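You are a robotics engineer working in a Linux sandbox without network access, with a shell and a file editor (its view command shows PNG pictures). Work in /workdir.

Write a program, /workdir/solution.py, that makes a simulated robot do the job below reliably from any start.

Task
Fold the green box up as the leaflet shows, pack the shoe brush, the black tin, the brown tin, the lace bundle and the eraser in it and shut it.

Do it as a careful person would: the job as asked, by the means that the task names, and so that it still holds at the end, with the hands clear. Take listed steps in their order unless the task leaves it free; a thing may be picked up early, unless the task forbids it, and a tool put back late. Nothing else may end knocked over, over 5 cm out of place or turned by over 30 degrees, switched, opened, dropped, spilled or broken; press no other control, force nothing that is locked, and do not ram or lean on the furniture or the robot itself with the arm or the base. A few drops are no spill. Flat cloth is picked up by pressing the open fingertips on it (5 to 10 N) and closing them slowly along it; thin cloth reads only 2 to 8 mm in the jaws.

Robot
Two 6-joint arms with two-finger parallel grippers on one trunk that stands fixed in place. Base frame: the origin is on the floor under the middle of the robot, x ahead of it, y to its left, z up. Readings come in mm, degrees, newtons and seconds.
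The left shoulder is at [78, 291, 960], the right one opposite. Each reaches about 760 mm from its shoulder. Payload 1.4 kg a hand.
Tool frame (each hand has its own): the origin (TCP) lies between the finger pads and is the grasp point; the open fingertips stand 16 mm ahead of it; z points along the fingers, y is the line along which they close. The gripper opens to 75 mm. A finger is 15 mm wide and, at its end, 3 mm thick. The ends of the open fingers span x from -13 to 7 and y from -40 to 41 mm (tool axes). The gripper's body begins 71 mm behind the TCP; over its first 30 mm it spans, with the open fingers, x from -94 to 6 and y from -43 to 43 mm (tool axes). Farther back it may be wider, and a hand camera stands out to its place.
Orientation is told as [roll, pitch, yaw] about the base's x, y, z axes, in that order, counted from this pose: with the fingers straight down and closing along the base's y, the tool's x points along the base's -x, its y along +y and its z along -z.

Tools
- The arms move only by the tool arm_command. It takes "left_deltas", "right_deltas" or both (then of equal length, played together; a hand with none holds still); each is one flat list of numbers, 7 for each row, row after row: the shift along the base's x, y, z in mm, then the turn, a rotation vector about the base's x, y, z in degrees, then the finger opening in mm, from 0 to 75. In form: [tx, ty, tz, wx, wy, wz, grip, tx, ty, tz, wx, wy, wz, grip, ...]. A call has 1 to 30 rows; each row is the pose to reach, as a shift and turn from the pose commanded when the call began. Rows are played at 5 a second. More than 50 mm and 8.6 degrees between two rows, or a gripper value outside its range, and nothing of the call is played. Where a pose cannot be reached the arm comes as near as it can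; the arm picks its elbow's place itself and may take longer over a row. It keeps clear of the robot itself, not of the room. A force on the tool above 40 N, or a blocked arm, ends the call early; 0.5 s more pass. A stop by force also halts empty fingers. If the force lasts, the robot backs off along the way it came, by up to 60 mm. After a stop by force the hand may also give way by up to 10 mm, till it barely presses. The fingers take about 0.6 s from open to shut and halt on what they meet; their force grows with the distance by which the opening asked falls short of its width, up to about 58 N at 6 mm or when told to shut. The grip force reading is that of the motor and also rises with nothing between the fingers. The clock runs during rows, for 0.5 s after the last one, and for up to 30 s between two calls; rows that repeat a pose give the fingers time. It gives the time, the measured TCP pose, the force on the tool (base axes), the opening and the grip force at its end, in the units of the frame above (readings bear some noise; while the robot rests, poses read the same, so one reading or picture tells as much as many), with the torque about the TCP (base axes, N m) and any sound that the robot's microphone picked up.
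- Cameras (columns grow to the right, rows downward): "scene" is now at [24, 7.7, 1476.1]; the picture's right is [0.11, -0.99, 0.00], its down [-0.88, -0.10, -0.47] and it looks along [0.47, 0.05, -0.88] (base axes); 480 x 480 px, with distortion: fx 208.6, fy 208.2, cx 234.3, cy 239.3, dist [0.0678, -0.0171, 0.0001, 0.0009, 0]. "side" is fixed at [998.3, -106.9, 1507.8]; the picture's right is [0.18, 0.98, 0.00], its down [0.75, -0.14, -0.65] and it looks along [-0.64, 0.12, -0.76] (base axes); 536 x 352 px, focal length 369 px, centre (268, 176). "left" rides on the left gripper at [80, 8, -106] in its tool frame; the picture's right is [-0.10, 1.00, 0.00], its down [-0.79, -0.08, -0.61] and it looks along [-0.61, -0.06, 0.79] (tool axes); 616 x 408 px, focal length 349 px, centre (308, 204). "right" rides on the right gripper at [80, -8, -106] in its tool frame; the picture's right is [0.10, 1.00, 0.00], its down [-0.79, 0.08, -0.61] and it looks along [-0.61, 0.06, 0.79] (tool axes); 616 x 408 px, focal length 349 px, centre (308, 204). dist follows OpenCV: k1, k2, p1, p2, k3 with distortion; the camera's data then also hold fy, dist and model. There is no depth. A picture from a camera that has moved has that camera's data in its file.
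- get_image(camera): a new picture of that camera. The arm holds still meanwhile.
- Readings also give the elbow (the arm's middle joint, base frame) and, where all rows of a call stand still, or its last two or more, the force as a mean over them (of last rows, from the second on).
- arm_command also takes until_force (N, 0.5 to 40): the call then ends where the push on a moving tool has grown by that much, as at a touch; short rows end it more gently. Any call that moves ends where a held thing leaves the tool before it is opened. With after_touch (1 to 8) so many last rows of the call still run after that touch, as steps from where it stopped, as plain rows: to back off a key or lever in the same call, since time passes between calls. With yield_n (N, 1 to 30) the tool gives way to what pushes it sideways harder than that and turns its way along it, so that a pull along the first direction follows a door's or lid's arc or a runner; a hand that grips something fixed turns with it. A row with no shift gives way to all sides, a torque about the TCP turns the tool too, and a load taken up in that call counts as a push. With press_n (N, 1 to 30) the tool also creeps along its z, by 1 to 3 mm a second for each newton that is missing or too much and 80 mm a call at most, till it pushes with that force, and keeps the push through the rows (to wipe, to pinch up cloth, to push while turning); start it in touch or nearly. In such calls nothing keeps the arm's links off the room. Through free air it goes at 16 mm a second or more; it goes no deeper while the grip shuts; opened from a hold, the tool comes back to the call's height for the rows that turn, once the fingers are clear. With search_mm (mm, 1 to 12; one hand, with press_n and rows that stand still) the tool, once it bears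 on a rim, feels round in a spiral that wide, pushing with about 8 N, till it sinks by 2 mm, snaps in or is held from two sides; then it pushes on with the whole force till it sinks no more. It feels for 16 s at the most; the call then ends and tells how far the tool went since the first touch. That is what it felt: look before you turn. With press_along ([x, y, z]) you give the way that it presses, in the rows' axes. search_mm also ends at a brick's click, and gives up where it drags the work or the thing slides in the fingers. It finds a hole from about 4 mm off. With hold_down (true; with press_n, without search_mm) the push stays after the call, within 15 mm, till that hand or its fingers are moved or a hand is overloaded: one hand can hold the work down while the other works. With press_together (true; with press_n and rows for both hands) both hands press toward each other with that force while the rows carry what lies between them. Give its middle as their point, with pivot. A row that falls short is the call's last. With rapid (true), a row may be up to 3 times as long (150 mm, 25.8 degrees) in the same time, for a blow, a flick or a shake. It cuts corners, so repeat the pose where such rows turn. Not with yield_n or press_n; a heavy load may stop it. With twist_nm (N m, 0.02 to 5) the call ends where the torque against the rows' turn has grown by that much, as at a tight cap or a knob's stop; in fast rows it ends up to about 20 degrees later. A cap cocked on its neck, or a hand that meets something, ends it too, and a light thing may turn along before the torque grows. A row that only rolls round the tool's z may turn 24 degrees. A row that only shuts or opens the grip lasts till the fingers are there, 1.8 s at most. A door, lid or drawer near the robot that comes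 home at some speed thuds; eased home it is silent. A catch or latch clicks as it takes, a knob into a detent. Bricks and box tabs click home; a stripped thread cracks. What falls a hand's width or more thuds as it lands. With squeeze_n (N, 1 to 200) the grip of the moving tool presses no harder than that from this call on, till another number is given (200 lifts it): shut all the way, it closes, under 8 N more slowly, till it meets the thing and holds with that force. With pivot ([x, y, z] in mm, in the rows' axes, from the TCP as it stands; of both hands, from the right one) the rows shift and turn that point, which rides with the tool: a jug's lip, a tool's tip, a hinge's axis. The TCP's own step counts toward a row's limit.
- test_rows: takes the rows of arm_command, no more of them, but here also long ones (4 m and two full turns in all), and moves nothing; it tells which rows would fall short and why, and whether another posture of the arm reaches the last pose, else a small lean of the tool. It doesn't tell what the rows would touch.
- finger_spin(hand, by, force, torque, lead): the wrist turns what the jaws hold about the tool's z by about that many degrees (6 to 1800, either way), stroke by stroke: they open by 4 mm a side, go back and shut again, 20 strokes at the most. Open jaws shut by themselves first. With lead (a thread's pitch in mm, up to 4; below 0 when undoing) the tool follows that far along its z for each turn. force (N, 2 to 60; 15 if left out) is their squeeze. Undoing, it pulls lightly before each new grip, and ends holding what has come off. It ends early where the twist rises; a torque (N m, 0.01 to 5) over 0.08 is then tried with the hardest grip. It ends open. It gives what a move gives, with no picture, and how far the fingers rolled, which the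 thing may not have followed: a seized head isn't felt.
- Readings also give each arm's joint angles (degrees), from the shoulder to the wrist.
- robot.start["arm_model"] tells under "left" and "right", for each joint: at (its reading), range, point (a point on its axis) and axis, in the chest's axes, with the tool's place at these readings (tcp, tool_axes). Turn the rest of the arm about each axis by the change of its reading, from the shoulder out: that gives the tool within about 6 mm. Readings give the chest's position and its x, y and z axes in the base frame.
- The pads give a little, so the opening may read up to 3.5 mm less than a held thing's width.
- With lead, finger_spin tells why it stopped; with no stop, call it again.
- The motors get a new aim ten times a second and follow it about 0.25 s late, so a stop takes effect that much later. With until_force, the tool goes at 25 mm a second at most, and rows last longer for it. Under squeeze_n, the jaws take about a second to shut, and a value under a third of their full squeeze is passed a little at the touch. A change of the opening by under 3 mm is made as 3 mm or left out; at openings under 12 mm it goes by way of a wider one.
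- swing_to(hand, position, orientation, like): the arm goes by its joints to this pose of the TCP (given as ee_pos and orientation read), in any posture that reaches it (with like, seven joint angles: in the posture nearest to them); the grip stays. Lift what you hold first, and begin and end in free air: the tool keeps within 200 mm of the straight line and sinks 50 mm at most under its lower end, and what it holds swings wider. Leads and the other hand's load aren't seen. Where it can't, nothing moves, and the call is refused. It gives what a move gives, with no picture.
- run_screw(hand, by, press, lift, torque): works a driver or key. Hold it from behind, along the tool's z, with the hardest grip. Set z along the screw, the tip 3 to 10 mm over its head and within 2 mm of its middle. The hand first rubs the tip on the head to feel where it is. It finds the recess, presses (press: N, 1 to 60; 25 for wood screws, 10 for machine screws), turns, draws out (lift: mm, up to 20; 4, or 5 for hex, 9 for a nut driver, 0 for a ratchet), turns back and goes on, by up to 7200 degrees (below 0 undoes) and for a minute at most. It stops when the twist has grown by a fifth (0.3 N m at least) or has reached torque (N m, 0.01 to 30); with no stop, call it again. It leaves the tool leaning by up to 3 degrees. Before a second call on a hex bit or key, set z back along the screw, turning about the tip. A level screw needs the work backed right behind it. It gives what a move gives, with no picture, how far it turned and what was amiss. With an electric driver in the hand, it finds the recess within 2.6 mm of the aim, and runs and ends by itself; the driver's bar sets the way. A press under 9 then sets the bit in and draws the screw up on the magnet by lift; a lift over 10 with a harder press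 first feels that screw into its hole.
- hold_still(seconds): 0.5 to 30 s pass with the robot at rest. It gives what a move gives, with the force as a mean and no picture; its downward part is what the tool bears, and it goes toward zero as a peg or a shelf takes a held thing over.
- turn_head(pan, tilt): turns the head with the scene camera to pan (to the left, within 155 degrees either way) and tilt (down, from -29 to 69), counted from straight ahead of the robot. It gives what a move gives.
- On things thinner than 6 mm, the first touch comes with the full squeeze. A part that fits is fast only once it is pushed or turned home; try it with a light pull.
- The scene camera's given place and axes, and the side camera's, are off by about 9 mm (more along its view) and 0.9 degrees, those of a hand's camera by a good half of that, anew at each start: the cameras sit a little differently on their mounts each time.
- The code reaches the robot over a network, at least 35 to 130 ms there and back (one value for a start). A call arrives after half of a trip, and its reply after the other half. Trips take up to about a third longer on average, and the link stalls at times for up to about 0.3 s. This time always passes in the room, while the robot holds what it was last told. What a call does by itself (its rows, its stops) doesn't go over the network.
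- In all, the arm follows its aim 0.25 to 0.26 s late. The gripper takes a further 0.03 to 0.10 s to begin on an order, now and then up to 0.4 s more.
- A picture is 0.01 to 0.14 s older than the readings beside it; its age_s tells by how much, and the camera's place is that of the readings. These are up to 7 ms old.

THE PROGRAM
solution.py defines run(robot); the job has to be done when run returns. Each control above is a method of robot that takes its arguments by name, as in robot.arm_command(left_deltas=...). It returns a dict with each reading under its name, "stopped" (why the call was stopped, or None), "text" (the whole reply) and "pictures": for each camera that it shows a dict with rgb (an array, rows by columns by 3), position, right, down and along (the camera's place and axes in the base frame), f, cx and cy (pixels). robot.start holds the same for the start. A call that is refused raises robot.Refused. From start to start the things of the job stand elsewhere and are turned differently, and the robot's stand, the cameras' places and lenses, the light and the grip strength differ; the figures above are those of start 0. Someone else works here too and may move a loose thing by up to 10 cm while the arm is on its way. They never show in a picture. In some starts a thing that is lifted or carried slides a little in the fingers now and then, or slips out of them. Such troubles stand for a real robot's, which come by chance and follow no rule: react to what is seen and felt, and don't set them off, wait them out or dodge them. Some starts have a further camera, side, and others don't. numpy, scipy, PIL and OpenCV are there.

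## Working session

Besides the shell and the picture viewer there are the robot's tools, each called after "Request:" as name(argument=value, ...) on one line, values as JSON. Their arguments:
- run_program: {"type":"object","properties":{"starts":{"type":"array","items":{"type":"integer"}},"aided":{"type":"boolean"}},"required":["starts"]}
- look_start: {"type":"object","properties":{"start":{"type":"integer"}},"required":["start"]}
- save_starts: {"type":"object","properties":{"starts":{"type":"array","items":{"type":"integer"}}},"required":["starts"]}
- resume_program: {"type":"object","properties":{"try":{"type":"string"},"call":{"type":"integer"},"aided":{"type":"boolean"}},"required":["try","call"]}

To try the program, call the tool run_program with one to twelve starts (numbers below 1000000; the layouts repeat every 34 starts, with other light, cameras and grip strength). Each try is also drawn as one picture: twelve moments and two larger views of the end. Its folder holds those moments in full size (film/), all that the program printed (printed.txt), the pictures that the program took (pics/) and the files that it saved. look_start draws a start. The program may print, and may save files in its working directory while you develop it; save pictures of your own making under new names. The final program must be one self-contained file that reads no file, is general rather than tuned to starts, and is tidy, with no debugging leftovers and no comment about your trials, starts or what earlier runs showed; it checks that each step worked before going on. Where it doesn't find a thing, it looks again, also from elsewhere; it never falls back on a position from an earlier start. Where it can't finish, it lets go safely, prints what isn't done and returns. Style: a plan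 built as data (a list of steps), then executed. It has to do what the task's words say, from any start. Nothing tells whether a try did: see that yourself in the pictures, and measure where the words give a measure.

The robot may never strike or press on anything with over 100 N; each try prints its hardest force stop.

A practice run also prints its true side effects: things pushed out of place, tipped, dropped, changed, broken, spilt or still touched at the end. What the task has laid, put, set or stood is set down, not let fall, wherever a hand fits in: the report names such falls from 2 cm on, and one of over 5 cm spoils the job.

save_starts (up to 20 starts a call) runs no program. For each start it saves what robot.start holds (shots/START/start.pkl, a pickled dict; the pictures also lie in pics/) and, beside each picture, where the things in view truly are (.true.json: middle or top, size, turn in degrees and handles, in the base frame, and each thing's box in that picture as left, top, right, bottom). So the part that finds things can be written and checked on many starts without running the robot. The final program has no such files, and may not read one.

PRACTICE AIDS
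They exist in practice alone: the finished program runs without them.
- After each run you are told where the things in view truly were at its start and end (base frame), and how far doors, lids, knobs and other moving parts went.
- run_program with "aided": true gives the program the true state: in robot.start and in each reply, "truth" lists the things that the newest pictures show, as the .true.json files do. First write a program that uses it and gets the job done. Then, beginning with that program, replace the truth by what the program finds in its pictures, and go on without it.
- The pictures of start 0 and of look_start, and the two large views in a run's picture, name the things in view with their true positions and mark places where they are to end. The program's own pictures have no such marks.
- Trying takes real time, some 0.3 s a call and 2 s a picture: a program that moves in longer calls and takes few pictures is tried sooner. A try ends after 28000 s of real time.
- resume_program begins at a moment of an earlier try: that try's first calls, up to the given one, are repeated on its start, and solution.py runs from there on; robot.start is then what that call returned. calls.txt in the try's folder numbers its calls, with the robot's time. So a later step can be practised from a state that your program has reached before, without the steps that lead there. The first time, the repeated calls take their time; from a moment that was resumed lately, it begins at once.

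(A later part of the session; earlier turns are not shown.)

```bash
cd /workdir; cat tools/dv.py tools/ops.py tools/map.py tools/fake.py tools/sh.py tools/top.py solution.py; ls runs states
```

```text
"""development shell: loads src/*, adds truth helpers and resume state"""
import sys,os,glob,pickle
sys.path.insert(0,'/workdir/tools')
for _f in sorted(glob.glob('/workdir/src/*.py')): exec(compile(open(_f).read(),_f,'exec'),globals())
np.set_printoptions(precision=1,suppress=True,linewidth=200)
TN={'left side':'left','right side':'right','front wall':'front','wall top':'top','inner wall':'inner','back wall':'back','left lid wing':'left wing','right lid wing':'right wing','lid tuck':'tuck','tuck flap':'tuck','tuck':'tuck'}
def oldcal(body,n):
    cal=pickle.load(open(f'/workdir/cal{n}.pkl','rb'))
    for h in body.hands:
        c=cal[h.name];sg=np.sign(dot(h.chain(h.angles(c.K.tcp,c.K.R))[3],c.K.ax))
        h.errors=np.r_[c.x[:6]*sg,c.x[12:15],c.x[6:12],c.x[15:]];h.let_be()
def key(r): return np.r_[r['left_ee_pos'],r['right_ee_pos'],r['time_s']]
class Dev(Body):
    def __init__(s,robot,n=None):
        s.robot=robot;s.reply=robot.start;s.n=0
        if robot.start['time_s']>.01:
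            F=glob.glob('/workdir/states/n_*.pkl');e=[abs(np.array(os.path.basename(f)[2:-4].split('_'),float)-key(s.reply)).sum() for f in F]
            s.__dict__.update(pickle.load(open(F[int(np.argmin(e))],'rb')));print('resumed',round(min(e),1))
            for h in s.hands: h.note(robot.start)
        else:
            Body.__init__(s,robot);oldcal(s,n);s.box=Box(0,0,45);s.truth(robot.start)
            if n==12: s.furniture.append(slab((677,77,740),(410,372,740),(810,160,1003)))
    def save(s):
        d={k:v for k,v in s.__dict__.items() if k not in('robot','reply','n')}
        pickle.dump(d,open('/workdir/states/n_'+'_'.join(f'{x:.1f}' for x in key(s.reply))+'.pkl','wb'))
    def play(s,*a,**k):
        try: Body.play(s,*a,**k)
        finally:
            odd=[l for l in s.reply['text'].split('\n') if not l.startswith(('time_s','left_','right_','chest','head','left joints','right joints'))]
            odd=[l for l in odd if l]
            if odd: print('   !!',odd)
            s.save()
    def truth(s,r):
        t=r['truth'];t=t['things'] if isinstance(t,dict) else t;s.T={x['name']:x for x in t};b=s.box;f={}
        for n,x in s.T.items():
            if n.startswith('green box ') and 'now' in x: f[TN.get(n[10:],n[10:])]=x['now']
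        g=s.T.get('green box');s.tilt=g and (g.get('tilt'),g['centre'][2])
        s.box=Box(*g['centre'][:2],g['yaw'] if abs(wrap(g['yaw']-b.yaw))<100 else g['yaw']+180,{**b.folds,**f}) if g else b.folded(f);s.seen=f
    def see(s,tag='',cam='side',show=None):
        r=s.robot.get_image(camera=cam);s.truth(r);s.n+=1;b=s.box
        pickle.dump(dict(pic=r['pictures'][cam],cam=cam,tag=tag,truth=s.T,hands=s.hands,box=b,furniture=s.furniture),open(f'p{s.n:03d}.pkl','wb'));s.save()
        print(f'#{s.n}',tag,b.x,b.y,b.yaw,s.tilt,' '.join(f"{n}={v:.1f}" for n,v in s.seen.items() if (n in show if show else abs(v)>.5)))
    def say(s,h,tag='',tip=TIP):
        p,R=h.pose(h.target);a=h.actual();pm,Rm=h.pose(a);A=s.box.R
        t=(h.command-h.read-h.friction*h.heading)/SOFTNESS;Jf=np.array([h.torques(a,np.r_[e,np.cross(Rm@tip/1000,e)]) for e in np.eye(3)]).T;w=np.array([1,1,1,4,4,4.])
        F=np.linalg.lstsq(Jf*w[:,None],t*w,rcond=None)[0]
        print(tag,h.name[0],'at',(pm+Rm@tip-s.box.origin)@A,'err',(pm+Rm@tip-p-R@tip)@A,'rot',rotvec(Rm@R.T)@A,'push',F@A,'g',h.opening,end=' ')
def slab(o,a,b,t=6):
    o,a,b=(np.array(v,float) for v in(o,a,b));e1=unit(a-o);v=b-o-e1*dot(b-o,e1);e2=unit(v)
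    return (a+o+v)/2,np.stack([e1,e2,np.cross(e1,e2)],1),np.array([norm(a-o)/2,norm(v)/2,t])
from why import *
class D(Dev,Folder): pass
def fake(B): return B.robot.__class__.__name__=='Fake'
def lift(B,name,moves,spots,n,wait=8):
    h,m=B.begin(moves,spots,18);shift=0
    for k in range(n):
        for part,step in(('meet',8),('lift',5),('ease',8)):
            part+=f' {k}';B.work(h,m.parts[part],step,shift)
            if part=='meet 0': shift=(h.at(0*Z)-m.parts[part][-1][0])*Z
            if part[0]=='l': B.robot.hold_still(seconds=wait if k==n-1 else 1.5);B.say(h,part,m.tips[part])
            if part[0]!='m': B.see(part,h.name,None)
    B.work(h,m.parts['away'],12);B.unhold();B.see('end')
    if fake(B): B.box=m.boxes[-1]
def side(B,name):
    s=PANELS[name][1][0]
    moves=[lifting(B.box,name,name,(s*154.4,v),f,sl,((19,10),(45,7.5),(155,5))) for v in(-70,-35,0,35,70) for f in(1,-1) for sl in(0,12,24)]
    lift(B,name,moves,[(-s*u,v,3) for u in(0,40) for v in(-60,-20,20,60)],3)
import sys,time,warnings;sys.path.insert(0,'/workdir/tools');warnings.simplefilter('ignore')
from ops import *
from fake import Fake
B=D(Fake(12),12);B.furniture=[BEAM]
for h in B.hands: h.errors*=0
def show(moves,spots,press,yaws=(15,30,45,60,75),xs=range(480,279,-40),ys=range(200,-81,-40)):
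    t=time.time();print('x\\y ',' | '.join(' '.join(f'{y:3d}'[-3:] if y>-100 else '-xx' for y in ys) for _ in yaws),yaws)
    for x in xs:
        row=[]
        for yaw in yaws:
            r=[B.choose(moves,(x,y,yaw),spots,press) for y in ys]
            row.append(' '.join(f'{s:2.0f}'+h.name[0] if h else '  .' for s,h,*_ in r))
        print(x,'',' | '.join(row))
    print('t',round(time.time()-t))
"""dry run of solution.py against an ideal robot: python3 tools/fake.py START"""
import sys,pickle,json,glob,os,time,numpy as np
from scipy.spatial.transform import Rotation as Rot
class Fake:
    class Refused(Exception): pass
    def __init__(s,n):
        s.start=pickle.load(open(f'/workdir/shots/{n}/start.pkl','rb'));T={}
        for f in glob.glob(f'/workdir/shots/{n}/pics/*.true.json'):
            t=json.load(open(f));t=t['things'] if isinstance(t,dict) else t;T.update({x['name']:x for x in t})
        s.start['truth']=list(T.values());s.st=dict(s.start,text='',stopped=None);s.rows=0
    def arm_command(s,**k):
        s.st=dict(s.st)
        for h in('left','right'):
            if h+'_deltas' in k:
                d=np.array(k[h+'_deltas']).reshape(-1,7);assert len(d)<=30;s.rows+=len(d)
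                assert np.linalg.norm(np.diff(np.r_[[[0,0,0]],d[:,:3]],axis=0),axis=1).max()<50
                s.st[h+'_ee_pos']=list(s.st[h+'_ee_pos']+d[-1,:3]);s.st[h+'_grip_width']=d[-1,6]
                s.st[h+'_orientation']=list((Rot.from_rotvec(d[-1,3:6],degrees=True)*Rot.from_euler('xyz',s.st[h+'_orientation'],degrees=True)).as_euler('xyz',degrees=True))
        s.st['time_s']=-1.;return s.st
    def get_image(s,camera): return dict(pictures={camera:s.start['pictures'][camera]},truth=s.start['truth'])
    def hold_still(s,seconds): return s.st
if __name__=='__main__':
    os.makedirs('/tmp/f',exist_ok=True);os.chdir('/tmp/f');g={'__name__':'sol'};exec(open('/workdir/solution.py').read(),g);g['Dev'].save=lambda s:0
    r=Fake(int(sys.argv[1]));t=time.time();g['run'](r);print('rows',r.rows,'cpu',time.time()-t)
import sys,pickle,glob;sys.path.insert(0,'/workdir/tools')
from mont import *
run=sorted(glob.glob('/workdir/runs/%s*'%sys.argv[1]))[0];cols=int(sys.argv[2]);sc=float(sys.argv[3]);L=[];T=[]
crop=None
for a in sys.argv[4:]:
    if a[0]=='c': crop=tuple(map(int,a[1:].split(','))) if a[1:] else None;continue
    r=pickle.load(open(run+'/p%03d.pkl'%int(a),'rb'));im=Image.fromarray(r['pic']['rgb'])
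    if r['cam'] in('left','right'): im=im.rotate(180)
    im=im.point(lambda v:int(255*(v/255)**0.8))
    L.append(im.crop(crop) if crop else im);T.append(a+' '+str(r['tag']))
mont(L,'/workdir/v/a.png',cols,sc,T)
import sys,json;sys.path.insert(0,'/workdir/tools')
from geo import *
from mont import *
import cv2
L=[];T=[]
for s in map(int,sys.argv[2:]):
    c=load(f'/workdir/shots/{s}/pics/000_'+sys.argv[1])
    xs=np.arange(950,-150,-3.);ys=np.arange(750,-550,-3.)
    G=np.stack([*np.meshgrid(xs,ys,indexing='ij'),np.full((len(xs),len(ys)),741.)],-1)
    q=proj(c,G).astype(np.float32);im=cv2.remap(c['rgb'],q[...,0],q[...,1],cv2.INTER_LINEAR)
    P=lambda x,y:(int((750-y)/3),int((950-x)/3))
    cv2.rectangle(im,P(165,440),P(-80,-440),(255,0,0),1)
    for y in(300,-300): cv2.circle(im,P(60,y),550//3,(0,255,255),1)
    L.append(Image.fromarray(im));T.append(str(s))
mont(L,'/workdir/v/a.png',4,1,T)
import sys;sys.path.insert(0,'/workdir/tools')
from ops import *
def run(robot):
    B=D(robot,12);B.see()
    side(B,'right')
    B.slide(385,110,42);b=B.box;B.see()
    if fake(B): B.box=b.folded({'right':83})
    side(B,'left')
runs:
003_start0
004_start0
005_start0
005_start12
006_start0
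006_start12
007_start12
008_start12
009_start12
010_start12
011_start12
012_start12
013_start12
014_start12
015_start12
016_start12
017_start12
018_start12
019_start12
020_start12
021_start12
022_start12
023_start12
024_start12
025_start12
026_start12
027_start12
028_start12
029_start12
030_start12
031_start12
032_start12
033_start12

states:
264.3_115.6_878.4_308.0_-246.2_990.7_21.9.pkl
264.7_255.3_879.6_277.7_-442.0_1008.7_28.1.pkl
282.9_231.8_898.1_277.7_-442.0_1008.7_34.4.pkl
294.2_79.2_854.1_308.1_-246.2_990.7_13.8.pkl
294.3_254.4_864.2_277.7_-442.0_1008.7_30.1.pkl
295.1_266.2_846.5_277.7_-442.0_1008.7_11.2.pkl
297.8_300.5_811.8_277.6_-442.0_1008.6_4.9.pkl
300.1_418.4_976.9_277.7_-442.0_1008.7_41.2.pkl
300.2_418.5_977.0_297.4_-103.8_946.7_44.2.pkl
300.3_418.6_977.1_299.4_77.3_898.2_46.2.pkl
300.3_419.7_980.5_303.0_8.2_853.7_62.4.pkl
300.4_418.6_977.2_351.1_94.5_866.0_49.7.pkl
300.4_418.7_977.3_313.4_146.7_852.1_53.2.pkl
300.4_418.7_977.3_336.4_163.4_856.4_51.2.pkl
300.4_419.4_979.9_308.0_-246.1_990.7_40.9.pkl
300.4_419.8_980.5_331.5_62.5_835.3_68.1.pkl
300.4_419.9_980.6_289.5_83.4_789.5_72.7.pkl
300.5_418.8_977.4_286.9_230.4_794.6_55.7.pkl
300.5_419.6_980.0_299.6_-101.8_951.6_42.9.pkl
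300.5_420.0_980.6_307.8_38.9_805.8_75.8.pkl
300.5_420.0_980.6_376.7_50.7_891.9_77.5.pkl
300.5_420.1_980.7_284.4_14.2_885.8_81.6.pkl
300.5_420.1_980.7_315.1_-7.3_803.5_85.0.pkl
300.6_419.6_980.1_300.0_77.6_901.2_44.9.pkl
300.6_419.7_980.1_342.5_-55.3_863.2_48.1.pkl
300.7_418.6_977.5_303.6_180.7_800.0_58.9.pkl
300.7_418.7_977.6_297.3_200.4_791.2_61.1.pkl
300.7_419.8_980.2_331.3_20.3_858.0_49.6.pkl
300.7_419.8_980.2_389.5_113.7_812.6_51.5.pkl
300.8_418.7_977.7_295.9_134.8_897.1_64.9.pkl
300.8_418.8_977.7_348.6_236.8_820.4_66.8.pkl
300.8_418.8_977.8_316.4_85.3_887.5_69.1.pkl
300.8_419.9_980.3_336.6_2.3_827.8_55.9.pkl
300.8_419.9_980.3_346.4_-34.1_868.7_57.9.pkl
300.9_418.9_977.9_365.8_210.5_821.1_72.4.pkl
300.9_418.9_978.0_330.5_101.9_870.6_77.2.pkl
300.9_419.1_978.2_337.9_72.2_872.7_80.8.pkl
301.6_226.7_866.6_277.6_-442.2_1008.7_38.8.pkl
301.9_94.4_896.8_308.0_-246.2_990.7_28.1.pkl
303.5_60.4_801.8_308.0_-246.2_990.7_37.3.pkl
307.6_224.1_854.8_277.7_-442.0_1008.7_15.9.pkl
309.1_74.3_863.4_308.0_-246.1_990.7_32.5.pkl
310.1_114.4_847.2_308.1_-246.1_990.7_9.1.pkl
310.5_91.6_761.8_308.1_-246.2_990.7_12.9.pkl
310.9_91.2_772.6_308.1_-246.2_990.7_13.9.pkl
312.5_226.1_794.6_277.7_-442.0_1008.7_13.6.pkl
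312.9_89.4_776.9_308.1_-246.2_990.7_3.7.pkl
312.9_89.6_766.9_308.1_-246.2_990.7_4.7.pkl
313.2_89.2_763.6_308.1_-246.2_990.7_5.7.pkl
313.3_89.3_761.3_308.1_-246.2_990.7_6.7.pkl
313.5_88.9_757.4_308.1_-246.2_990.7_11.8.pkl
313.5_89.2_817.6_308.1_-246.2_990.7_2.4.pkl
313.6_88.9_757.8_308.1_-246.2_990.7_10.8.pkl
313.6_88.9_759.0_308.1_-246.2_990.7_7.7.pkl
313.7_89.1_758.4_308.1_-246.2_990.7_8.8.pkl
313.8_89.1_758.1_308.1_-246.2_990.7_9.8.pkl
314.3_102.8_865.2_308.1_-246.1_990.7_23.9.pkl
316.9_152.4_811.2_308.1_-246.2_990.7_2.8.pkl
317.1_151.1_811.0_308.1_-246.2_990.7_2.9.pkl
318.4_90.2_792.0_308.1_-246.2_990.7_11.4.pkl
336.0_117.3_851.1_308.0_-246.1_990.7_35.6.pkl
345.1_54.9_894.6_308.1_-246.2_990.7_7.4.pkl
348.5_78.4_757.1_206.6_-23.6_888.9_8.0.pkl
348.5_78.4_757.1_308.1_-246.2_990.7_3.0.pkl
354.6_197.1_893.6_277.7_-442.0_1008.7_9.5.pkl
360.2_273.7_868.2_277.7_-442.1_1008.7_20.0.pkl
360.6_252.8_804.2_277.7_-442.0_1008.7_17.9.pkl
366.3_110.8_805.7_308.1_-246.2_990.7_15.7.pkl
366.3_174.4_825.0_277.7_-442.0_1008.6_2.2.pkl
368.4_227.2_799.2_277.7_-442.0_1008.7_31.9.pkl
377.6_70.2_799.2_308.1_-246.2_990.7_25.6.pkl
378.2_108.2_792.3_327.6_74.5_758.5_32.8.pkl
379.5_122.4_787.2_326.8_71.4_756.9_28.7.pkl
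386.9_115.2_793.5_327.6_74.5_758.5_29.7.pkl
389.8_172.4_878.7_277.7_-442.0_1008.7_23.2.pkl
393.5_121.9_793.4_327.5_74.4_758.5_26.5.pkl
395.2_125.5_868.8_308.1_-246.2_990.7_17.9.pkl
396.6_135.8_784.6_323.1_71.5_761.7_56.0.pkl
396.8_131.9_789.9_326.0_76.1_762.0_53.7.pkl
396.9_130.7_789.3_325.8_75.9_762.0_55.9.pkl
396.9_130.8_789.2_325.8_75.9_762.0_56.8.pkl
396.9_131.8_789.8_326.0_76.1_762.0_54.7.pkl
396.9_136.9_783.8_324.9_74.8_762.4_45.4.pkl
397.4_137.1_782.7_325.8_75.5_762.6_44.3.pkl
398.5_136.6_782.7_326.2_75.3_762.7_43.1.pkl
398.5_137.7_792.2_322.6_71.0_761.7_34.6.pkl
398.6_137.6_795.7_326.1_76.1_761.7_52.4.pkl
398.6_138.0_795.8_326.1_76.2_761.8_51.4.pkl
398.8_137.0_793.8_326.3_76.4_761.8_48.5.pkl
399.5_140.0_785.4_323.3_71.8_762.1_38.8.pkl
401.7_129.1_792.8_327.5_74.4_758.5_23.6.pkl
403.3_118.9_753.9_308.1_-246.2_990.7_17.8.pkl
405.8_121.0_751.6_308.0_-246.2_990.7_33.2.pkl
406.1_131.7_794.7_327.4_74.4_758.5_18.2.pkl
407.3_120.7_755.6_308.1_-246.2_990.7_16.1.pkl
409.1_122.2_753.4_308.0_-246.2_990.7_31.5.pkl
409.5_151.2_782.7_322.6_71.0_761.7_37.8.pkl
410.4_135.0_794.4_327.4_74.4_758.5_14.2.pkl
411.4_133.5_797.1_327.4_74.4_758.5_20.7.pkl
411.7_135.3_798.6_322.8_71.1_761.7_42.6.pkl
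412.0_124.5_758.1_308.1_-246.1_990.7_14.3.pkl
412.1_135.1_797.8_327.4_74.4_758.5_19.6.pkl
412.1_139.1_822.6_308.0_-246.2_990.7_36.5.pkl
412.4_137.2_823.3_308.1_-246.2_990.7_21.0.pkl
415.0_127.8_756.4_308.1_-246.2_990.7_29.8.pkl
418.4_141.4_820.9_308.1_-246.2_990.7_14.0.pkl
418.8_146.5_760.7_322.8_71.0_761.5_37.0.pkl
419.1_134.3_769.0_308.1_-246.2_990.7_11.0.pkl
419.4_135.9_762.0_308.1_-246.2_990.7_12.5.pkl
422.1_141.6_775.6_326.7_71.3_757.0_27.1.pkl
422.2_140.8_798.9_322.8_71.1_761.9_41.3.pkl
422.3_152.2_759.3_324.9_73.8_761.9_41.2.pkl
422.4_141.9_774.5_326.7_71.3_757.0_25.8.pkl
422.5_142.4_774.0_326.7_71.4_757.0_23.1.pkl
422.6_142.3_774.2_326.7_71.4_757.0_24.5.pkl
422.8_153.2_772.1_323.0_71.2_761.6_46.9.pkl
423.0_153.5_757.7_322.6_70.9_761.7_32.8.pkl
423.3_145.2_798.0_322.8_71.1_761.8_41.5.pkl
423.4_142.8_771.2_326.7_71.4_757.0_21.8.pkl
423.9_143.3_769.1_326.7_71.4_757.0_20.4.pkl
424.2_143.3_767.7_326.7_71.4_757.0_19.1.pkl
424.2_153.5_761.2_323.0_71.2_761.6_44.6.pkl
424.2_153.6_767.0_323.0_71.2_761.6_45.7.pkl
424.5_143.6_764.3_326.7_71.4_757.3_17.8.pkl
424.5_143.9_761.8_326.7_71.4_757.3_16.4.pkl
424.5_144.2_760.4_326.7_71.4_757.3_15.1.pkl
424.6_153.7_758.3_323.0_71.2_761.6_43.4.pkl
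424.7_143.9_759.7_326.7_71.4_757.2_13.7.pkl
424.8_138.5_762.5_308.1_-246.2_990.7_27.4.pkl
425.1_137.2_780.6_308.1_-246.1_990.7_19.5.pkl
425.3_138.9_777.7_308.1_-246.2_990.7_12.5.pkl
426.3_155.0_770.0_323.1_71.4_761.6_54.8.pkl
426.5_155.1_763.2_323.1_71.4_761.6_52.6.pkl
426.5_155.2_764.6_323.1_71.4_761.6_53.7.pkl
427.4_158.4_769.1_322.6_71.0_761.7_36.7.pkl
427.8_142.5_762.1_308.1_-246.1_990.7_10.7.pkl
428.1_158.5_765.4_322.6_71.0_761.7_35.6.pkl
428.2_158.3_764.4_322.6_71.0_761.7_34.4.pkl
428.4_139.0_781.2_308.1_-246.1_990.7_34.9.pkl
428.4_161.5_789.0_326.5_76.6_762.0_47.0.pkl
< truncated lines 316-321 >
...990.7_8.5.pkl
431.0_160.6_759.1_323.0_71.2_761.7_42.4.pkl
431.1_150.1_802.6_326.7_71.5_757.2_20.1.pkl
431.3_145.2_755.1_308.1_-246.2_990.7_23.5.pkl
431.3_166.8_826.3_323.0_71.3_761.7_48.4.pkl
431.4_149.3_791.5_326.8_71.4_756.9_30.7.pkl
431.6_150.3_795.3_327.5_74.5_758.5_28.0.pkl
431.8_145.3_755.4_308.1_-246.2_990.7_25.2.pkl
431.8_145.3_759.0_308.1_-246.2_990.7_9.1.pkl
431.8_150.7_795.2_327.5_74.4_758.5_25.1.pkl
431.9_147.6_753.7_308.1_-246.2_990.7_5.0.pkl
432.0_149.9_795.1_327.6_74.5_758.5_34.3.pkl
432.0_150.0_795.4_327.6_74.5_758.5_31.2.pkl
432.1_147.2_753.3_308.1_-246.2_990.7_5.3.pkl
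432.1_147.8_753.3_308.1_-246.2_990.7_5.2.pkl
432.2_146.5_753.6_308.1_-246.2_990.7_22.1.pkl
432.2_147.2_765.1_308.1_-246.2_990.7_3.2.pkl
432.3_144.7_758.0_308.0_-246.2_990.7_23.9.pkl
432.3_146.9_753.3_308.1_-246.2_990.7_6.8.pkl
432.4_147.6_764.8_308.1_-246.2_990.7_3.2.pkl
432.6_150.0_796.1_327.5_74.4_758.5_22.2.pkl
432.7_151.9_759.3_324.6_71.0_755.7_11.8.pkl
432.9_142.2_759.1_308.0_-246.1_990.7_28.4.pkl
433.1_149.5_764.5_308.1_-246.2_990.7_3.2.pkl
433.3_146.8_755.4_308.1_-246.2_990.7_7.6.pkl
433.6_145.5_758.8_308.1_-246.3_990.7_27.0.pkl
433.9_165.4_765.3_322.6_71.0_761.7_33.4.pkl
434.0_149.2_758.3_327.4_74.3_758.5_16.4.pkl
434.2_148.6_755.3_308.1_-246.2_990.7_4.7.pkl
434.2_164.5_760.2_323.0_71.1_761.7_41.3.pkl
434.4_150.0_759.3_327.3_74.3_758.5_12.4.pkl
434.6_147.0_754.1_308.1_-246.2_990.7_22.4.pkl
434.6_165.4_765.5_323.1_71.4_761.7_51.4.pkl
435.2_147.7_766.0_308.1_-246.2_990.7_11.5.pkl
435.4_169.9_835.9_323.2_71.7_761.8_57.8.pkl
435.8_157.7_829.7_322.8_71.2_761.7_44.2.pkl
436.3_169.5_765.5_322.6_70.9_761.7_32.4.pkl
436.3_169.8_835.8_322.9_71.0_761.6_39.4.pkl
436.7_169.4_765.7_323.1_71.4_761.7_50.4.pkl
438.4_154.7_788.4_322.7_71.0_761.8_40.1.pkl
438.9_153.6_803.4_327.3_74.4_758.5_10.5.pkl
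438.9_153.6_803.5_322.3_67.1_761.4_8.7.pkl
439.3_153.3_804.4_308.1_-246.2_990.7_2.8.pkl
439.4_157.6_788.3_322.8_71.1_761.7_40.4.pkl
439.9_153.1_803.5_329.1_73.0_763.6_8.7.pkl
439.9_153.2_803.4_324.5_71.1_755.8_10.5.pkl
440.2_153.0_803.7_308.1_-246.2_990.7_2.8.pkl
444.6_162.4_775.3_322.6_71.0_761.7_39.2.pkl
445.3_149.7_766.7_308.0_-246.2_990.7_30.0.pkl
448.0_163.7_772.5_322.7_71.0_761.8_39.0.pkl
449.4_167.5_765.2_322.6_71.0_761.7_38.1.pkl
452.3_164.4_764.0_322.7_71.0_761.8_37.8.pkl
460.8_171.1_758.9_322.7_70.9_761.8_36.7.pkl
460.9_171.0_758.4_322.7_70.9_761.8_35.6.pkl
461.2_169.8_761.4_322.6_71.0_761.7_37.0.pkl
461.3_170.1_758.6_322.6_71.0_761.7_35.8.pkl
461.7_169.8_756.7_322.6_71.0_761.7_34.7.pkl
461.7_171.3_758.2_322.7_70.9_761.8_34.6.pkl
462.5_171.7_758.1_322.7_70.9_761.8_33.5.pkl
462.5_172.7_758.0_322.7_70.9_761.8_32.5.pkl
464.8_179.4_770.0_308.1_-246.2_990.7_21.1.pkl
465.1_179.4_770.2_319.1_66.3_777.4_24.9.pkl
465.1_179.4_770.3_318.8_65.4_764.8_25.9.pkl
465.2_179.4_770.4_318.9_66.0_762.8_27.0.pkl
465.3_179.4_770.4_319.4_66.7_762.5_28.0.pkl
465.3_179.4_770.5_320.9_69.0_762.3_29.1.pkl
465.4_179.1_770.5_322.1_71.2_761.6_30.3.pkl
465.5_179.4_770.4_322.3_71.0_761.8_30.2.pkl
465.8_175.7_760.6_322.6_70.9_761.8_31.5.pkl
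466.2_173.7_756.4_322.6_70.9_761.7_33.7.pkl
468.1_176.0_756.2_322.6_70.9_761.7_32.6.pkl
468.1_177.2_796.9_308.1_-246.1_990.7_15.9.pkl
469.3_177.3_755.9_308.1_-246.2_990.7_20.0.pkl
469.5_177.0_768.8_308.1_-246.2_990.7_16.9.pkl
469.5_177.2_763.0_308.1_-246.2_990.7_18.0.pkl
469.8_177.1_758.5_308.1_-246.2_990.7_19.0.pkl
469.9_178.8_756.2_322.5_70.9_761.7_31.6.pkl
n_252.5_83.7_757.2_417.4_-76.2_778.2_86.1.pkl
n_256.9_83.3_749.2_405.8_-81.8_759.9_88.0.pkl
n_265.7_79.3_782.0_298.8_35.0_787.2_71.3.pkl
n_266.0_69.3_983.8_308.0_-246.0_990.7_0.0.pkl
n_266.1_69.4_983.8_279.6_-359.4_998.1_1.9.pkl
n_266.1_69.5_983.8_255.0_-39.9_791.0_3.7.pkl
n_266.1_69.5_983.8_255.4_-39.5_791.0_3.5.pkl
n_266.2_69.5_983.8_256.2_-39.0_791.3_4.1.pkl
n_266.2_79.3_781.9_299.0_35.5_786.5_70.4.pkl
n_295.1_359.9_997.4_311.2_38.6_792.6_75.8.pkl
n_295.2_359.5_997.4_417.2_-76.9_801.9_78.7.pkl
n_298.8_359.4_997.4_410.7_14.7_760.7_58.8.pkl
n_298.8_359.4_997.4_411.1_15.6_781.1_62.2.pkl
n_298.8_359.4_997.4_414.4_18.0_760.7_60.8.pkl
n_298.8_359.4_997.4_414.9_17.9_761.3_59.8.pkl
n_298.8_359.5_997.5_400.9_12.1_750.7_44.5.pkl
n_298.8_359.5_997.5_403.5_8.6_750.1_48.9.pkl
n_298.8_359.5_997.5_403.6_8.5_749.7_54.0.pkl
n_298.8_359.5_997.5_403.6_8.6_749.7_56.2.pkl
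n_298.8_359.5_997.5_406.3_6.0_750.3_46.1.pkl
n_298.8_359.5_997.5_411.3_14.6_760.7_51.3.pkl
n_298.9_359.5_997.5_401.9_10.1_750.4_43.2.pkl
n_298.9_359.5_997.5_403.9_8.5_750.4_38.6.pkl
n_298.9_359.5_997.5_403.9_8.5_750.4_40.8.pkl
n_298.9_359.5_997.5_405.0_9.1_752.0_34.0.pkl
n_298.9_359.5_997.5_411.0_14.8_761.0_36.2.pkl
n_299.0_359.4_997.3_313.7_15.5_751.5_18.7.pkl
n_299.0_359.4_997.3_313.7_15.5_751.5_19.5.pkl
n_299.0_359.4_997.3_313.7_15.5_751.5_20.3.pkl
n_299.0_359.4_997.4_314.5_15.2_751.6_17.0.pkl
n_299.0_359.4_997.4_314.7_15.4_752.0_15.4.pkl
n_299.0_359.4_997.6_406.9_11.0_756.0_25.9.pkl
n_299.0_359.4_997.6_407.0_11.1_756.0_23.7.pkl
n_299.0_359.5_997.6_404.1_11.9_755.2_28.3.pkl
n_299.0_359.5_997.6_404.5_15.0_756.7_29.5.pkl
n_299.0_359.5_997.6_410.3_9.6_757.1_31.2.pkl
n_299.1_359.4_997.4_316.3_16.7_753.5_13.8.pkl
n_299.1_359.4_997.4_317.9_19.2_756.4_12.2.pkl
n_299.1_359.4_997.4_319.2_20.4_758.6_10.6.pkl
n_299.1_359.4_997.6_408.3_12.7_757.8_19.9.pkl
n_299.1_359.4_997.6_410.8_14.5_760.9_21.7.pkl
n_299.1_359.4_997.7_405.8_16.0_758.2_15.4.pkl
n_299.1_359.4_997.7_411.4_10.2_757.9_17.0.pkl
n_299.2_359.3_997.5_408.8_13.3_758.0_9.5.pkl
n_299.2_359.4_997.7_407.2_13.9_758.1_14.2.pkl
n_299.2_359.4_997.7_408.8_13.3_758.0_11.8.pkl
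n_299.3_359.3_997.6_320.7_22.4_760.9_8.1.pkl
n_299.3_359.3_997.6_325.0_28.0_788.0_5.9.pkl
n_299.3_359.3_997.6_410.4_14.9_760.6_7.7.pkl
n_299.3_359.3_997.6_416.2_19.4_788.4_5.5.pkl
n_299.4_358.8_997.7_308.1_-246.3_990.7_2.9.pkl
n_301.0_111.2_782.9_475.5_-41.3_807.3_92.7.pkl
n_302.6_112.7_747.8_478.7_-34.7_761.4_90.4.pkl
n_326.6_124.8_758.2_260.8_-47.7_790.1_87.2.pkl
n_328.6_125.1_758.3_280.4_-33.1_834.1_223.7.pkl
n_328.6_125.1_758.3_293.7_-22.9_793.5_218.1.pkl
n_328.6_125.1_758.3_350.5_12.4_792.6_220.6.pkl
n_328.9_125.6_758.5_294.2_-22.2_794.1_182.8.pkl
n_328.9_125.6_758.5_350.9_11.8_793.0_185.3.pkl
n_329.0_126.1_758.3_262.0_-49.1_759.9_97.7.pkl
n_329.0_126.1_758.3_264.1_-47.0_772.0_96.3.pkl
n_329.0_126.1_758.3_279.4_-36.8_760.9_90.2.pkl
n_329.0_126.1_758.3_353.4_13.9_837.1_93.4.pkl
n_329.1_125.8_758.4_293.2_-22.6_793.5_147.5.pkl
n_329.1_125.8_758.4_350.2_12.4_792.2_150.0.pkl
n_329.1_125.9_758.4_294.4_-22.9_792.9_127.2.pkl
n_329.1_125.9_758.4_351.0_11.5_792.6_129.7.pkl
n_329.2_126.0_758.4_294.0_-23.1_793.2_111.9.pkl
n_329.2_126.0_758.4_350.8_11.6_793.0_114.5.pkl
n_329.2_126.1_758.3_352.8_11.5_792.6_104.0.pkl
n_331.0_124.6_790.9_260.9_-47.7_790.2_83.4.pkl
n_331.4_124.7_765.9_260.8_-47.7_790.2_84.8.pkl
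n_332.2_119.2_756.4_260.7_-34.2_774.0_34.5.pkl
n_332.8_111.6_751.7_336.0_18.1_830.8_15.8.pkl
n_332.9_115.4_783.8_255.9_-39.2_791.2_6.2.pkl
n_333.2_111.8_751.7_267.1_-32.6_760.5_13.2.pkl
n_333.2_119.2_756.2_258.5_-36.4_759.6_14.7.pkl
n_333.5_117.5_749.8_267.1_-30.4_760.4_21.2.pkl
n_333.6_117.0_750.0_267.7_-29.9_760.3_26.1.pkl
n_333.7_117.8_749.5_266.6_-30.5_760.2_16.3.pkl
n_333.8_115.5_759.3_255.8_-39.2_791.1_7.6.pkl
n_333.9_117.0_750.1_267.3_-30.3_760.5_24.4.pkl
n_334.0_117.3_750.0_267.2_-30.3_760.4_22.8.pkl
n_334.1_117.5_749.7_266.7_-30.4_760.2_17.9.pkl
n_334.3_113.9_751.5_265.2_-32.8_760.1_20.5.pkl
n_334.3_117.8_749.9_267.5_-29.8_768.7_32.6.pkl
n_334.3_123.3_794.3_280.3_-33.1_834.1_226.5.pkl
n_334.4_117.3_749.9_266.9_-30.4_760.4_19.6.pkl
n_334.6_114.6_751.5_348.7_22.7_779.5_28.1.pkl
n_334.7_117.9_749.9_266.4_-30.6_760.2_13.1.pkl
n_334.7_117.9_749.9_266.6_-30.8_760.4_30.2.pkl
n_334.7_118.0_749.9_266.4_-30.5_760.2_14.7.pkl
n_334.7_118.0_749.9_266.6_-30.4_761.0_31.3.pkl
n_335.2_115.2_751.5_274.8_-25.6_835.8_41.2.pkl
n_335.2_115.6_751.6_255.2_-38.9_768.7_18.7.pkl
n_335.3_116.7_750.1_269.3_-31.3_761.0_13.0.pkl
n_335.7_116.3_751.7_255.7_-39.2_791.1_10.2.pkl
n_335.7_119.3_784.0_255.2_-39.5_790.9_5.5.pkl
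n_335.9_119.8_758.5_254.8_-40.1_790.8_7.2.pkl
n_336.0_119.6_758.7_255.2_-39.6_790.9_6.9.pkl
n_336.2_120.9_749.7_261.2_-32.9_760.5_27.9.pkl
n_336.6_113.6_788.1_274.8_-25.6_835.8_44.4.pkl
n_336.7_119.2_784.1_254.8_-40.1_790.8_5.8.pkl
n_336.9_121.4_749.7_254.7_-40.1_790.7_9.8.pkl
n_337.8_121.3_749.8_255.0_-39.6_790.8_9.6.pkl
n_383.4_96.5_783.8_341.5_5.2_755.1_22.5.pkl
n_389.7_94.0_783.0_341.7_5.8_755.2_30.9.pkl
n_392.4_65.4_788.3_285.5_79.4_756.0_79.0.pkl
n_394.3_71.3_796.2_286.1_89.3_758.9_18.5.pkl
n_400.7_61.8_794.6_286.1_89.4_759.0_29.0.pkl
n_406.8_66.4_800.3_286.0_89.0_760.0_44.4.pkl
n_412.1_44.3_785.6_315.5_37.9_759.1_42.8.pkl
n_412.1_70.3_803.2_286.0_89.0_760.0_43.0.pkl
n_417.4_74.7_804.6_286.0_89.0_760.0_41.7.pkl
n_419.4_73.2_778.3_286.4_89.6_759.8_99.0.pkl
n_421.1_73.9_781.7_286.3_89.5_759.8_83.8.pkl
n_421.1_74.1_778.1_286.4_89.5_759.8_91.2.pkl
n_422.4_76.6_784.2_286.2_89.4_759.8_77.0.pkl
n_424.7_81.0_790.1_286.1_89.3_759.8_60.3.pkl
n_427.1_80.0_789.2_286.1_89.2_759.8_54.4.pkl
n_432.8_87.3_799.2_286.0_89.1_760.0_46.1.pkl
n_438.9_92.4_804.5_286.0_89.0_760.1_40.3.pkl
n_439.8_91.8_839.4_286.1_89.1_760.0_49.2.pkl
n_444.6_96.3_794.9_286.2_89.6_759.0_61.9.pkl
n_449.5_101.2_797.3_286.0_89.0_760.1_38.8.pkl
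n_450.9_115.0_836.6_284.4_78.0_754.4_92.0.pkl
n_451.1_115.0_836.8_291.3_88.9_792.8_95.1.pkl
n_453.1_126.3_779.6_337.7_2.5_755.1_29.8.pkl
n_453.6_127.1_777.1_337.7_2.3_755.0_28.6.pkl
n_453.7_127.9_765.9_337.7_2.2_754.8_21.8.pkl
n_453.7_128.1_765.1_337.7_2.0_754.9_19.6.pkl
n_453.8_127.3_775.3_337.4_2.6_754.9_27.5.pkl
n_453.9_127.7_771.2_337.6_2.4_754.8_25.2.pkl
n_454.0_105.1_791.3_286.0_89.0_760.1_37.2.pkl
n_454.0_127.9_765.5_337.7_2.2_754.8_20.6.pkl
n_454.1_127.5_773.0_337.2_2.8_754.8_26.3.pkl
n_454.2_127.9_768.0_337.7_2.2_754.9_22.9.pkl
n_454.2_127.9_769.3_337.7_2.2_754.9_24.1.pkl
n_456.3_117.1_778.9_288.6_82.7_759.1_67.5.pkl
n_457.8_103.3_768.0_289.0_47.6_760.1_79.3.pkl
n_458.4_107.2_839.7_286.3_89.7_759.0_65.4.pkl
n_458.5_108.6_783.0_286.0_89.0_760.0_35.7.pkl
n_458.6_107.2_839.8_287.7_94.8_793.0_68.2.pkl
n_458.7_97.6_771.1_288.9_47.4_760.1_18.1.pkl
n_458.9_107.3_840.1_262.0_-47.0_790.6_78.2.pkl
n_459.1_104.4_784.1_286.0_89.0_760.1_23.1.pkl
n_459.5_120.0_758.2_288.5_82.6_759.0_65.0.pkl
n_460.2_109.8_779.5_286.0_89.0_760.0_34.1.pkl
n_460.2_122.0_758.7_286.7_81.5_757.7_72.2.pkl
n_460.6_97.4_765.6_288.8_47.4_759.8_27.1.pkl
n_460.8_106.2_779.3_286.0_89.0_760.1_21.8.pkl
n_461.2_106.8_779.0_285.9_88.9_760.1_24.5.pkl
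n_461.3_134.3_773.4_342.8_9.2_760.2_26.4.pkl
n_462.1_85.5_796.8_314.9_38.2_758.8_55.4.pkl
n_462.3_107.7_776.0_286.1_89.1_760.1_20.2.pkl
n_462.7_100.6_774.0_289.1_47.4_760.1_36.7.pkl
n_463.3_108.5_772.1_285.9_88.9_760.1_25.8.pkl
n_463.5_109.9_772.8_286.4_89.5_760.0_18.7.pkl
n_464.5_111.4_766.9_286.5_89.8_760.0_17.4.pkl
n_464.8_111.7_758.7_286.1_89.4_759.0_15.4.pkl
n_464.8_111.8_759.3_286.6_89.8_760.0_16.0.pkl
n_464.8_112.0_758.5_286.6_89.8_760.0_14.9.pkl
n_464.8_96.1_773.4_288.8_47.4_760.0_47.5.pkl
n_464.9_101.2_780.5_289.1_47.6_760.0_68.9.pkl
n_465.0_114.6_768.5_286.0_89.0_760.0_32.6.pkl
n_466.1_87.6_840.1_314.9_38.2_758.8_57.1.pkl
n_466.2_114.0_777.7_286.0_89.0_760.0_27.5.pkl
n_466.2_135.3_798.0_308.1_-246.2_990.7_8.2.pkl
n_466.2_98.8_774.7_289.1_47.3_760.0_57.8.pkl
n_466.6_136.5_798.0_338.8_5.5_760.9_13.5.pkl
n_466.6_136.6_798.0_332.5_-1.1_748.9_16.0.pkl
n_466.7_136.5_798.1_338.2_4.6_785.9_12.1.pkl
n_466.9_88.5_840.2_318.6_42.9_792.2_59.8.pkl
n_468.2_128.8_794.3_274.7_-25.7_835.7_49.8.pkl
n_468.2_89.4_792.5_316.3_38.5_759.5_29.8.pkl
n_468.5_128.9_794.3_289.0_84.7_762.9_59.3.pkl
n_468.5_128.9_794.3_289.1_85.5_788.3_57.9.pkl
n_468.6_128.9_794.3_284.3_77.5_754.0_61.9.pkl
n_469.8_114.3_767.5_289.1_47.5_760.0_63.6.pkl
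n_469.8_129.8_766.8_284.1_77.4_753.2_70.5.pkl
n_470.0_114.2_768.5_289.1_47.5_760.0_64.8.pkl
n_470.1_106.0_758.8_288.8_47.3_759.8_25.1.pkl
n_470.2_106.0_760.6_288.8_47.3_759.8_26.1.pkl
n_470.2_113.9_770.0_289.1_47.5_760.0_65.8.pkl
n_470.7_113.5_774.1_289.1_47.5_760.0_67.9.pkl
n_470.7_116.6_787.6_286.1_89.3_759.8_57.4.pkl
n_470.8_113.8_771.6_289.1_47.5_760.0_66.9.pkl
n_470.8_116.6_787.1_286.3_89.5_759.8_87.4.pkl
n_470.9_116.1_788.3_286.2_89.4_759.8_80.2.pkl
n_470.9_117.1_787.3_286.3_89.6_759.8_95.0.pkl
n_471.0_105.7_757.0_288.9_47.3_759.8_23.8.pkl
n_471.1_116.1_787.8_286.2_89.4_759.8_73.8.pkl
n_471.5_109.8_760.2_289.0_47.6_760.1_78.2.pkl
n_471.5_116.8_787.9_286.4_89.7_759.8_113.5.pkl
n_471.6_109.8_757.4_289.0_47.6_760.1_77.0.pkl
n_472.6_121.4_768.1_286.0_89.0_760.0_30.8.pkl
n_472.9_118.6_773.1_288.3_47.1_759.8_75.2.pkl
n_473.1_106.7_764.5_288.9_47.4_760.1_17.1.pkl
n_473.1_107.2_763.5_288.9_47.4_760.1_16.1.pkl
n_473.1_107.3_763.3_288.9_47.4_760.1_15.0.pkl
n_473.3_109.0_766.5_289.1_47.3_760.0_54.6.pkl
n_473.3_120.6_784.1_286.0_89.0_760.0_29.1.pkl
n_473.4_109.2_765.1_289.2_47.4_760.2_53.4.pkl
n_473.4_120.9_760.3_286.1_89.4_759.0_22.9.pkl
n_473.5_107.1_758.8_288.9_47.4_760.1_13.8.pkl
n_473.7_109.2_770.2_289.1_47.2_760.1_56.8.pkl
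n_474.0_108.9_769.3_289.1_47.2_760.1_55.8.pkl
n_474.3_105.8_764.9_288.8_47.4_760.0_45.4.pkl
n_474.4_106.3_763.8_288.8_47.4_760.0_44.4.pkl
n_474.6_96.1_765.7_315.9_38.3_759.3_36.4.pkl
n_474.8_106.2_761.8_288.8_47.4_760.0_43.2.pkl
n_474.8_119.8_774.6_286.1_89.4_759.0_21.5.pkl
n_475.0_111.2_762.7_289.1_47.4_760.1_34.6.pkl
n_475.2_105.4_767.3_288.8_47.4_760.0_46.5.pkl
n_475.2_111.0_765.7_289.1_47.4_760.1_35.7.pkl
n_475.4_111.0_761.4_289.2_47.4_760.2_33.4.pkl
n_475.8_94.6_774.3_317.0_39.1_759.8_19.4.pkl
n_476.4_119.6_779.9_286.1_89.2_759.8_51.1.pkl
n_476.9_117.3_782.3_288.5_47.3_759.9_81.5.pkl
n_477.0_95.8_758.6_317.0_39.0_759.7_17.4.pkl
n_477.1_117.3_782.5_283.8_36.4_771.1_83.9.pkl
n_478.1_96.2_758.8_316.5_38.6_759.5_26.0.pkl
n_478.2_120.5_794.1_308.1_-246.2_990.7_4.2.pkl
n_478.2_121.0_794.1_308.1_-246.2_990.7_4.0.pkl
n_478.3_121.0_794.1_286.4_92.6_789.3_8.3.pkl
n_478.4_120.5_794.1_286.0_92.0_789.2_8.5.pkl
n_478.4_121.0_794.1_286.2_92.3_762.9_9.7.pkl
n_478.5_120.5_794.1_286.2_89.5_759.0_12.4.pkl
n_478.5_120.5_794.1_286.3_92.5_763.0_9.9.pkl
n_478.5_121.1_794.1_286.6_89.9_759.9_11.9.pkl
n_479.0_118.7_792.4_288.2_47.1_759.7_61.7.pkl
n_479.3_111.5_781.3_288.3_47.1_759.7_22.0.pkl
n_479.9_111.9_782.0_288.4_47.3_759.8_29.4.pkl
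n_480.9_112.8_783.3_288.2_47.1_759.7_20.3.pkl
n_480.9_118.2_793.4_288.3_47.1_759.8_71.1.pkl
n_481.2_114.4_781.1_287.4_47.8_760.0_12.0.pkl
n_481.7_117.2_779.0_288.4_47.3_759.8_31.6.pkl
n_481.8_114.7_788.7_288.2_47.0_759.7_51.6.pkl
n_482.3_114.2_790.3_288.2_47.1_759.7_59.9.pkl
n_483.0_116.8_787.1_288.3_47.0_759.7_38.9.pkl
n_484.1_110.9_786.7_288.2_47.0_759.7_49.7.pkl
n_484.3_110.8_786.5_288.3_47.0_759.7_41.2.pkl
n_486.0_104.7_773.9_315.0_38.0_759.0_34.7.pkl
n_486.3_112.5_793.8_287.9_47.6_760.1_10.9.pkl
n_486.3_112.5_793.8_289.3_48.8_788.7_7.3.pkl
n_486.3_112.5_793.8_289.4_48.7_763.7_8.7.pkl
n_486.7_112.4_794.2_308.1_-246.2_990.7_2.8.pkl
n_488.5_105.5_762.4_315.1_37.8_758.9_24.1.pkl
n_489.9_104.7_790.6_308.1_-246.2_990.7_6.8.pkl
n_490.7_104.4_791.4_315.8_38.2_787.0_11.1.pkl
n_490.8_104.4_791.5_316.9_39.4_763.4_12.5.pkl
n_490.9_104.4_791.6_313.8_38.9_758.7_14.7.pkl
```

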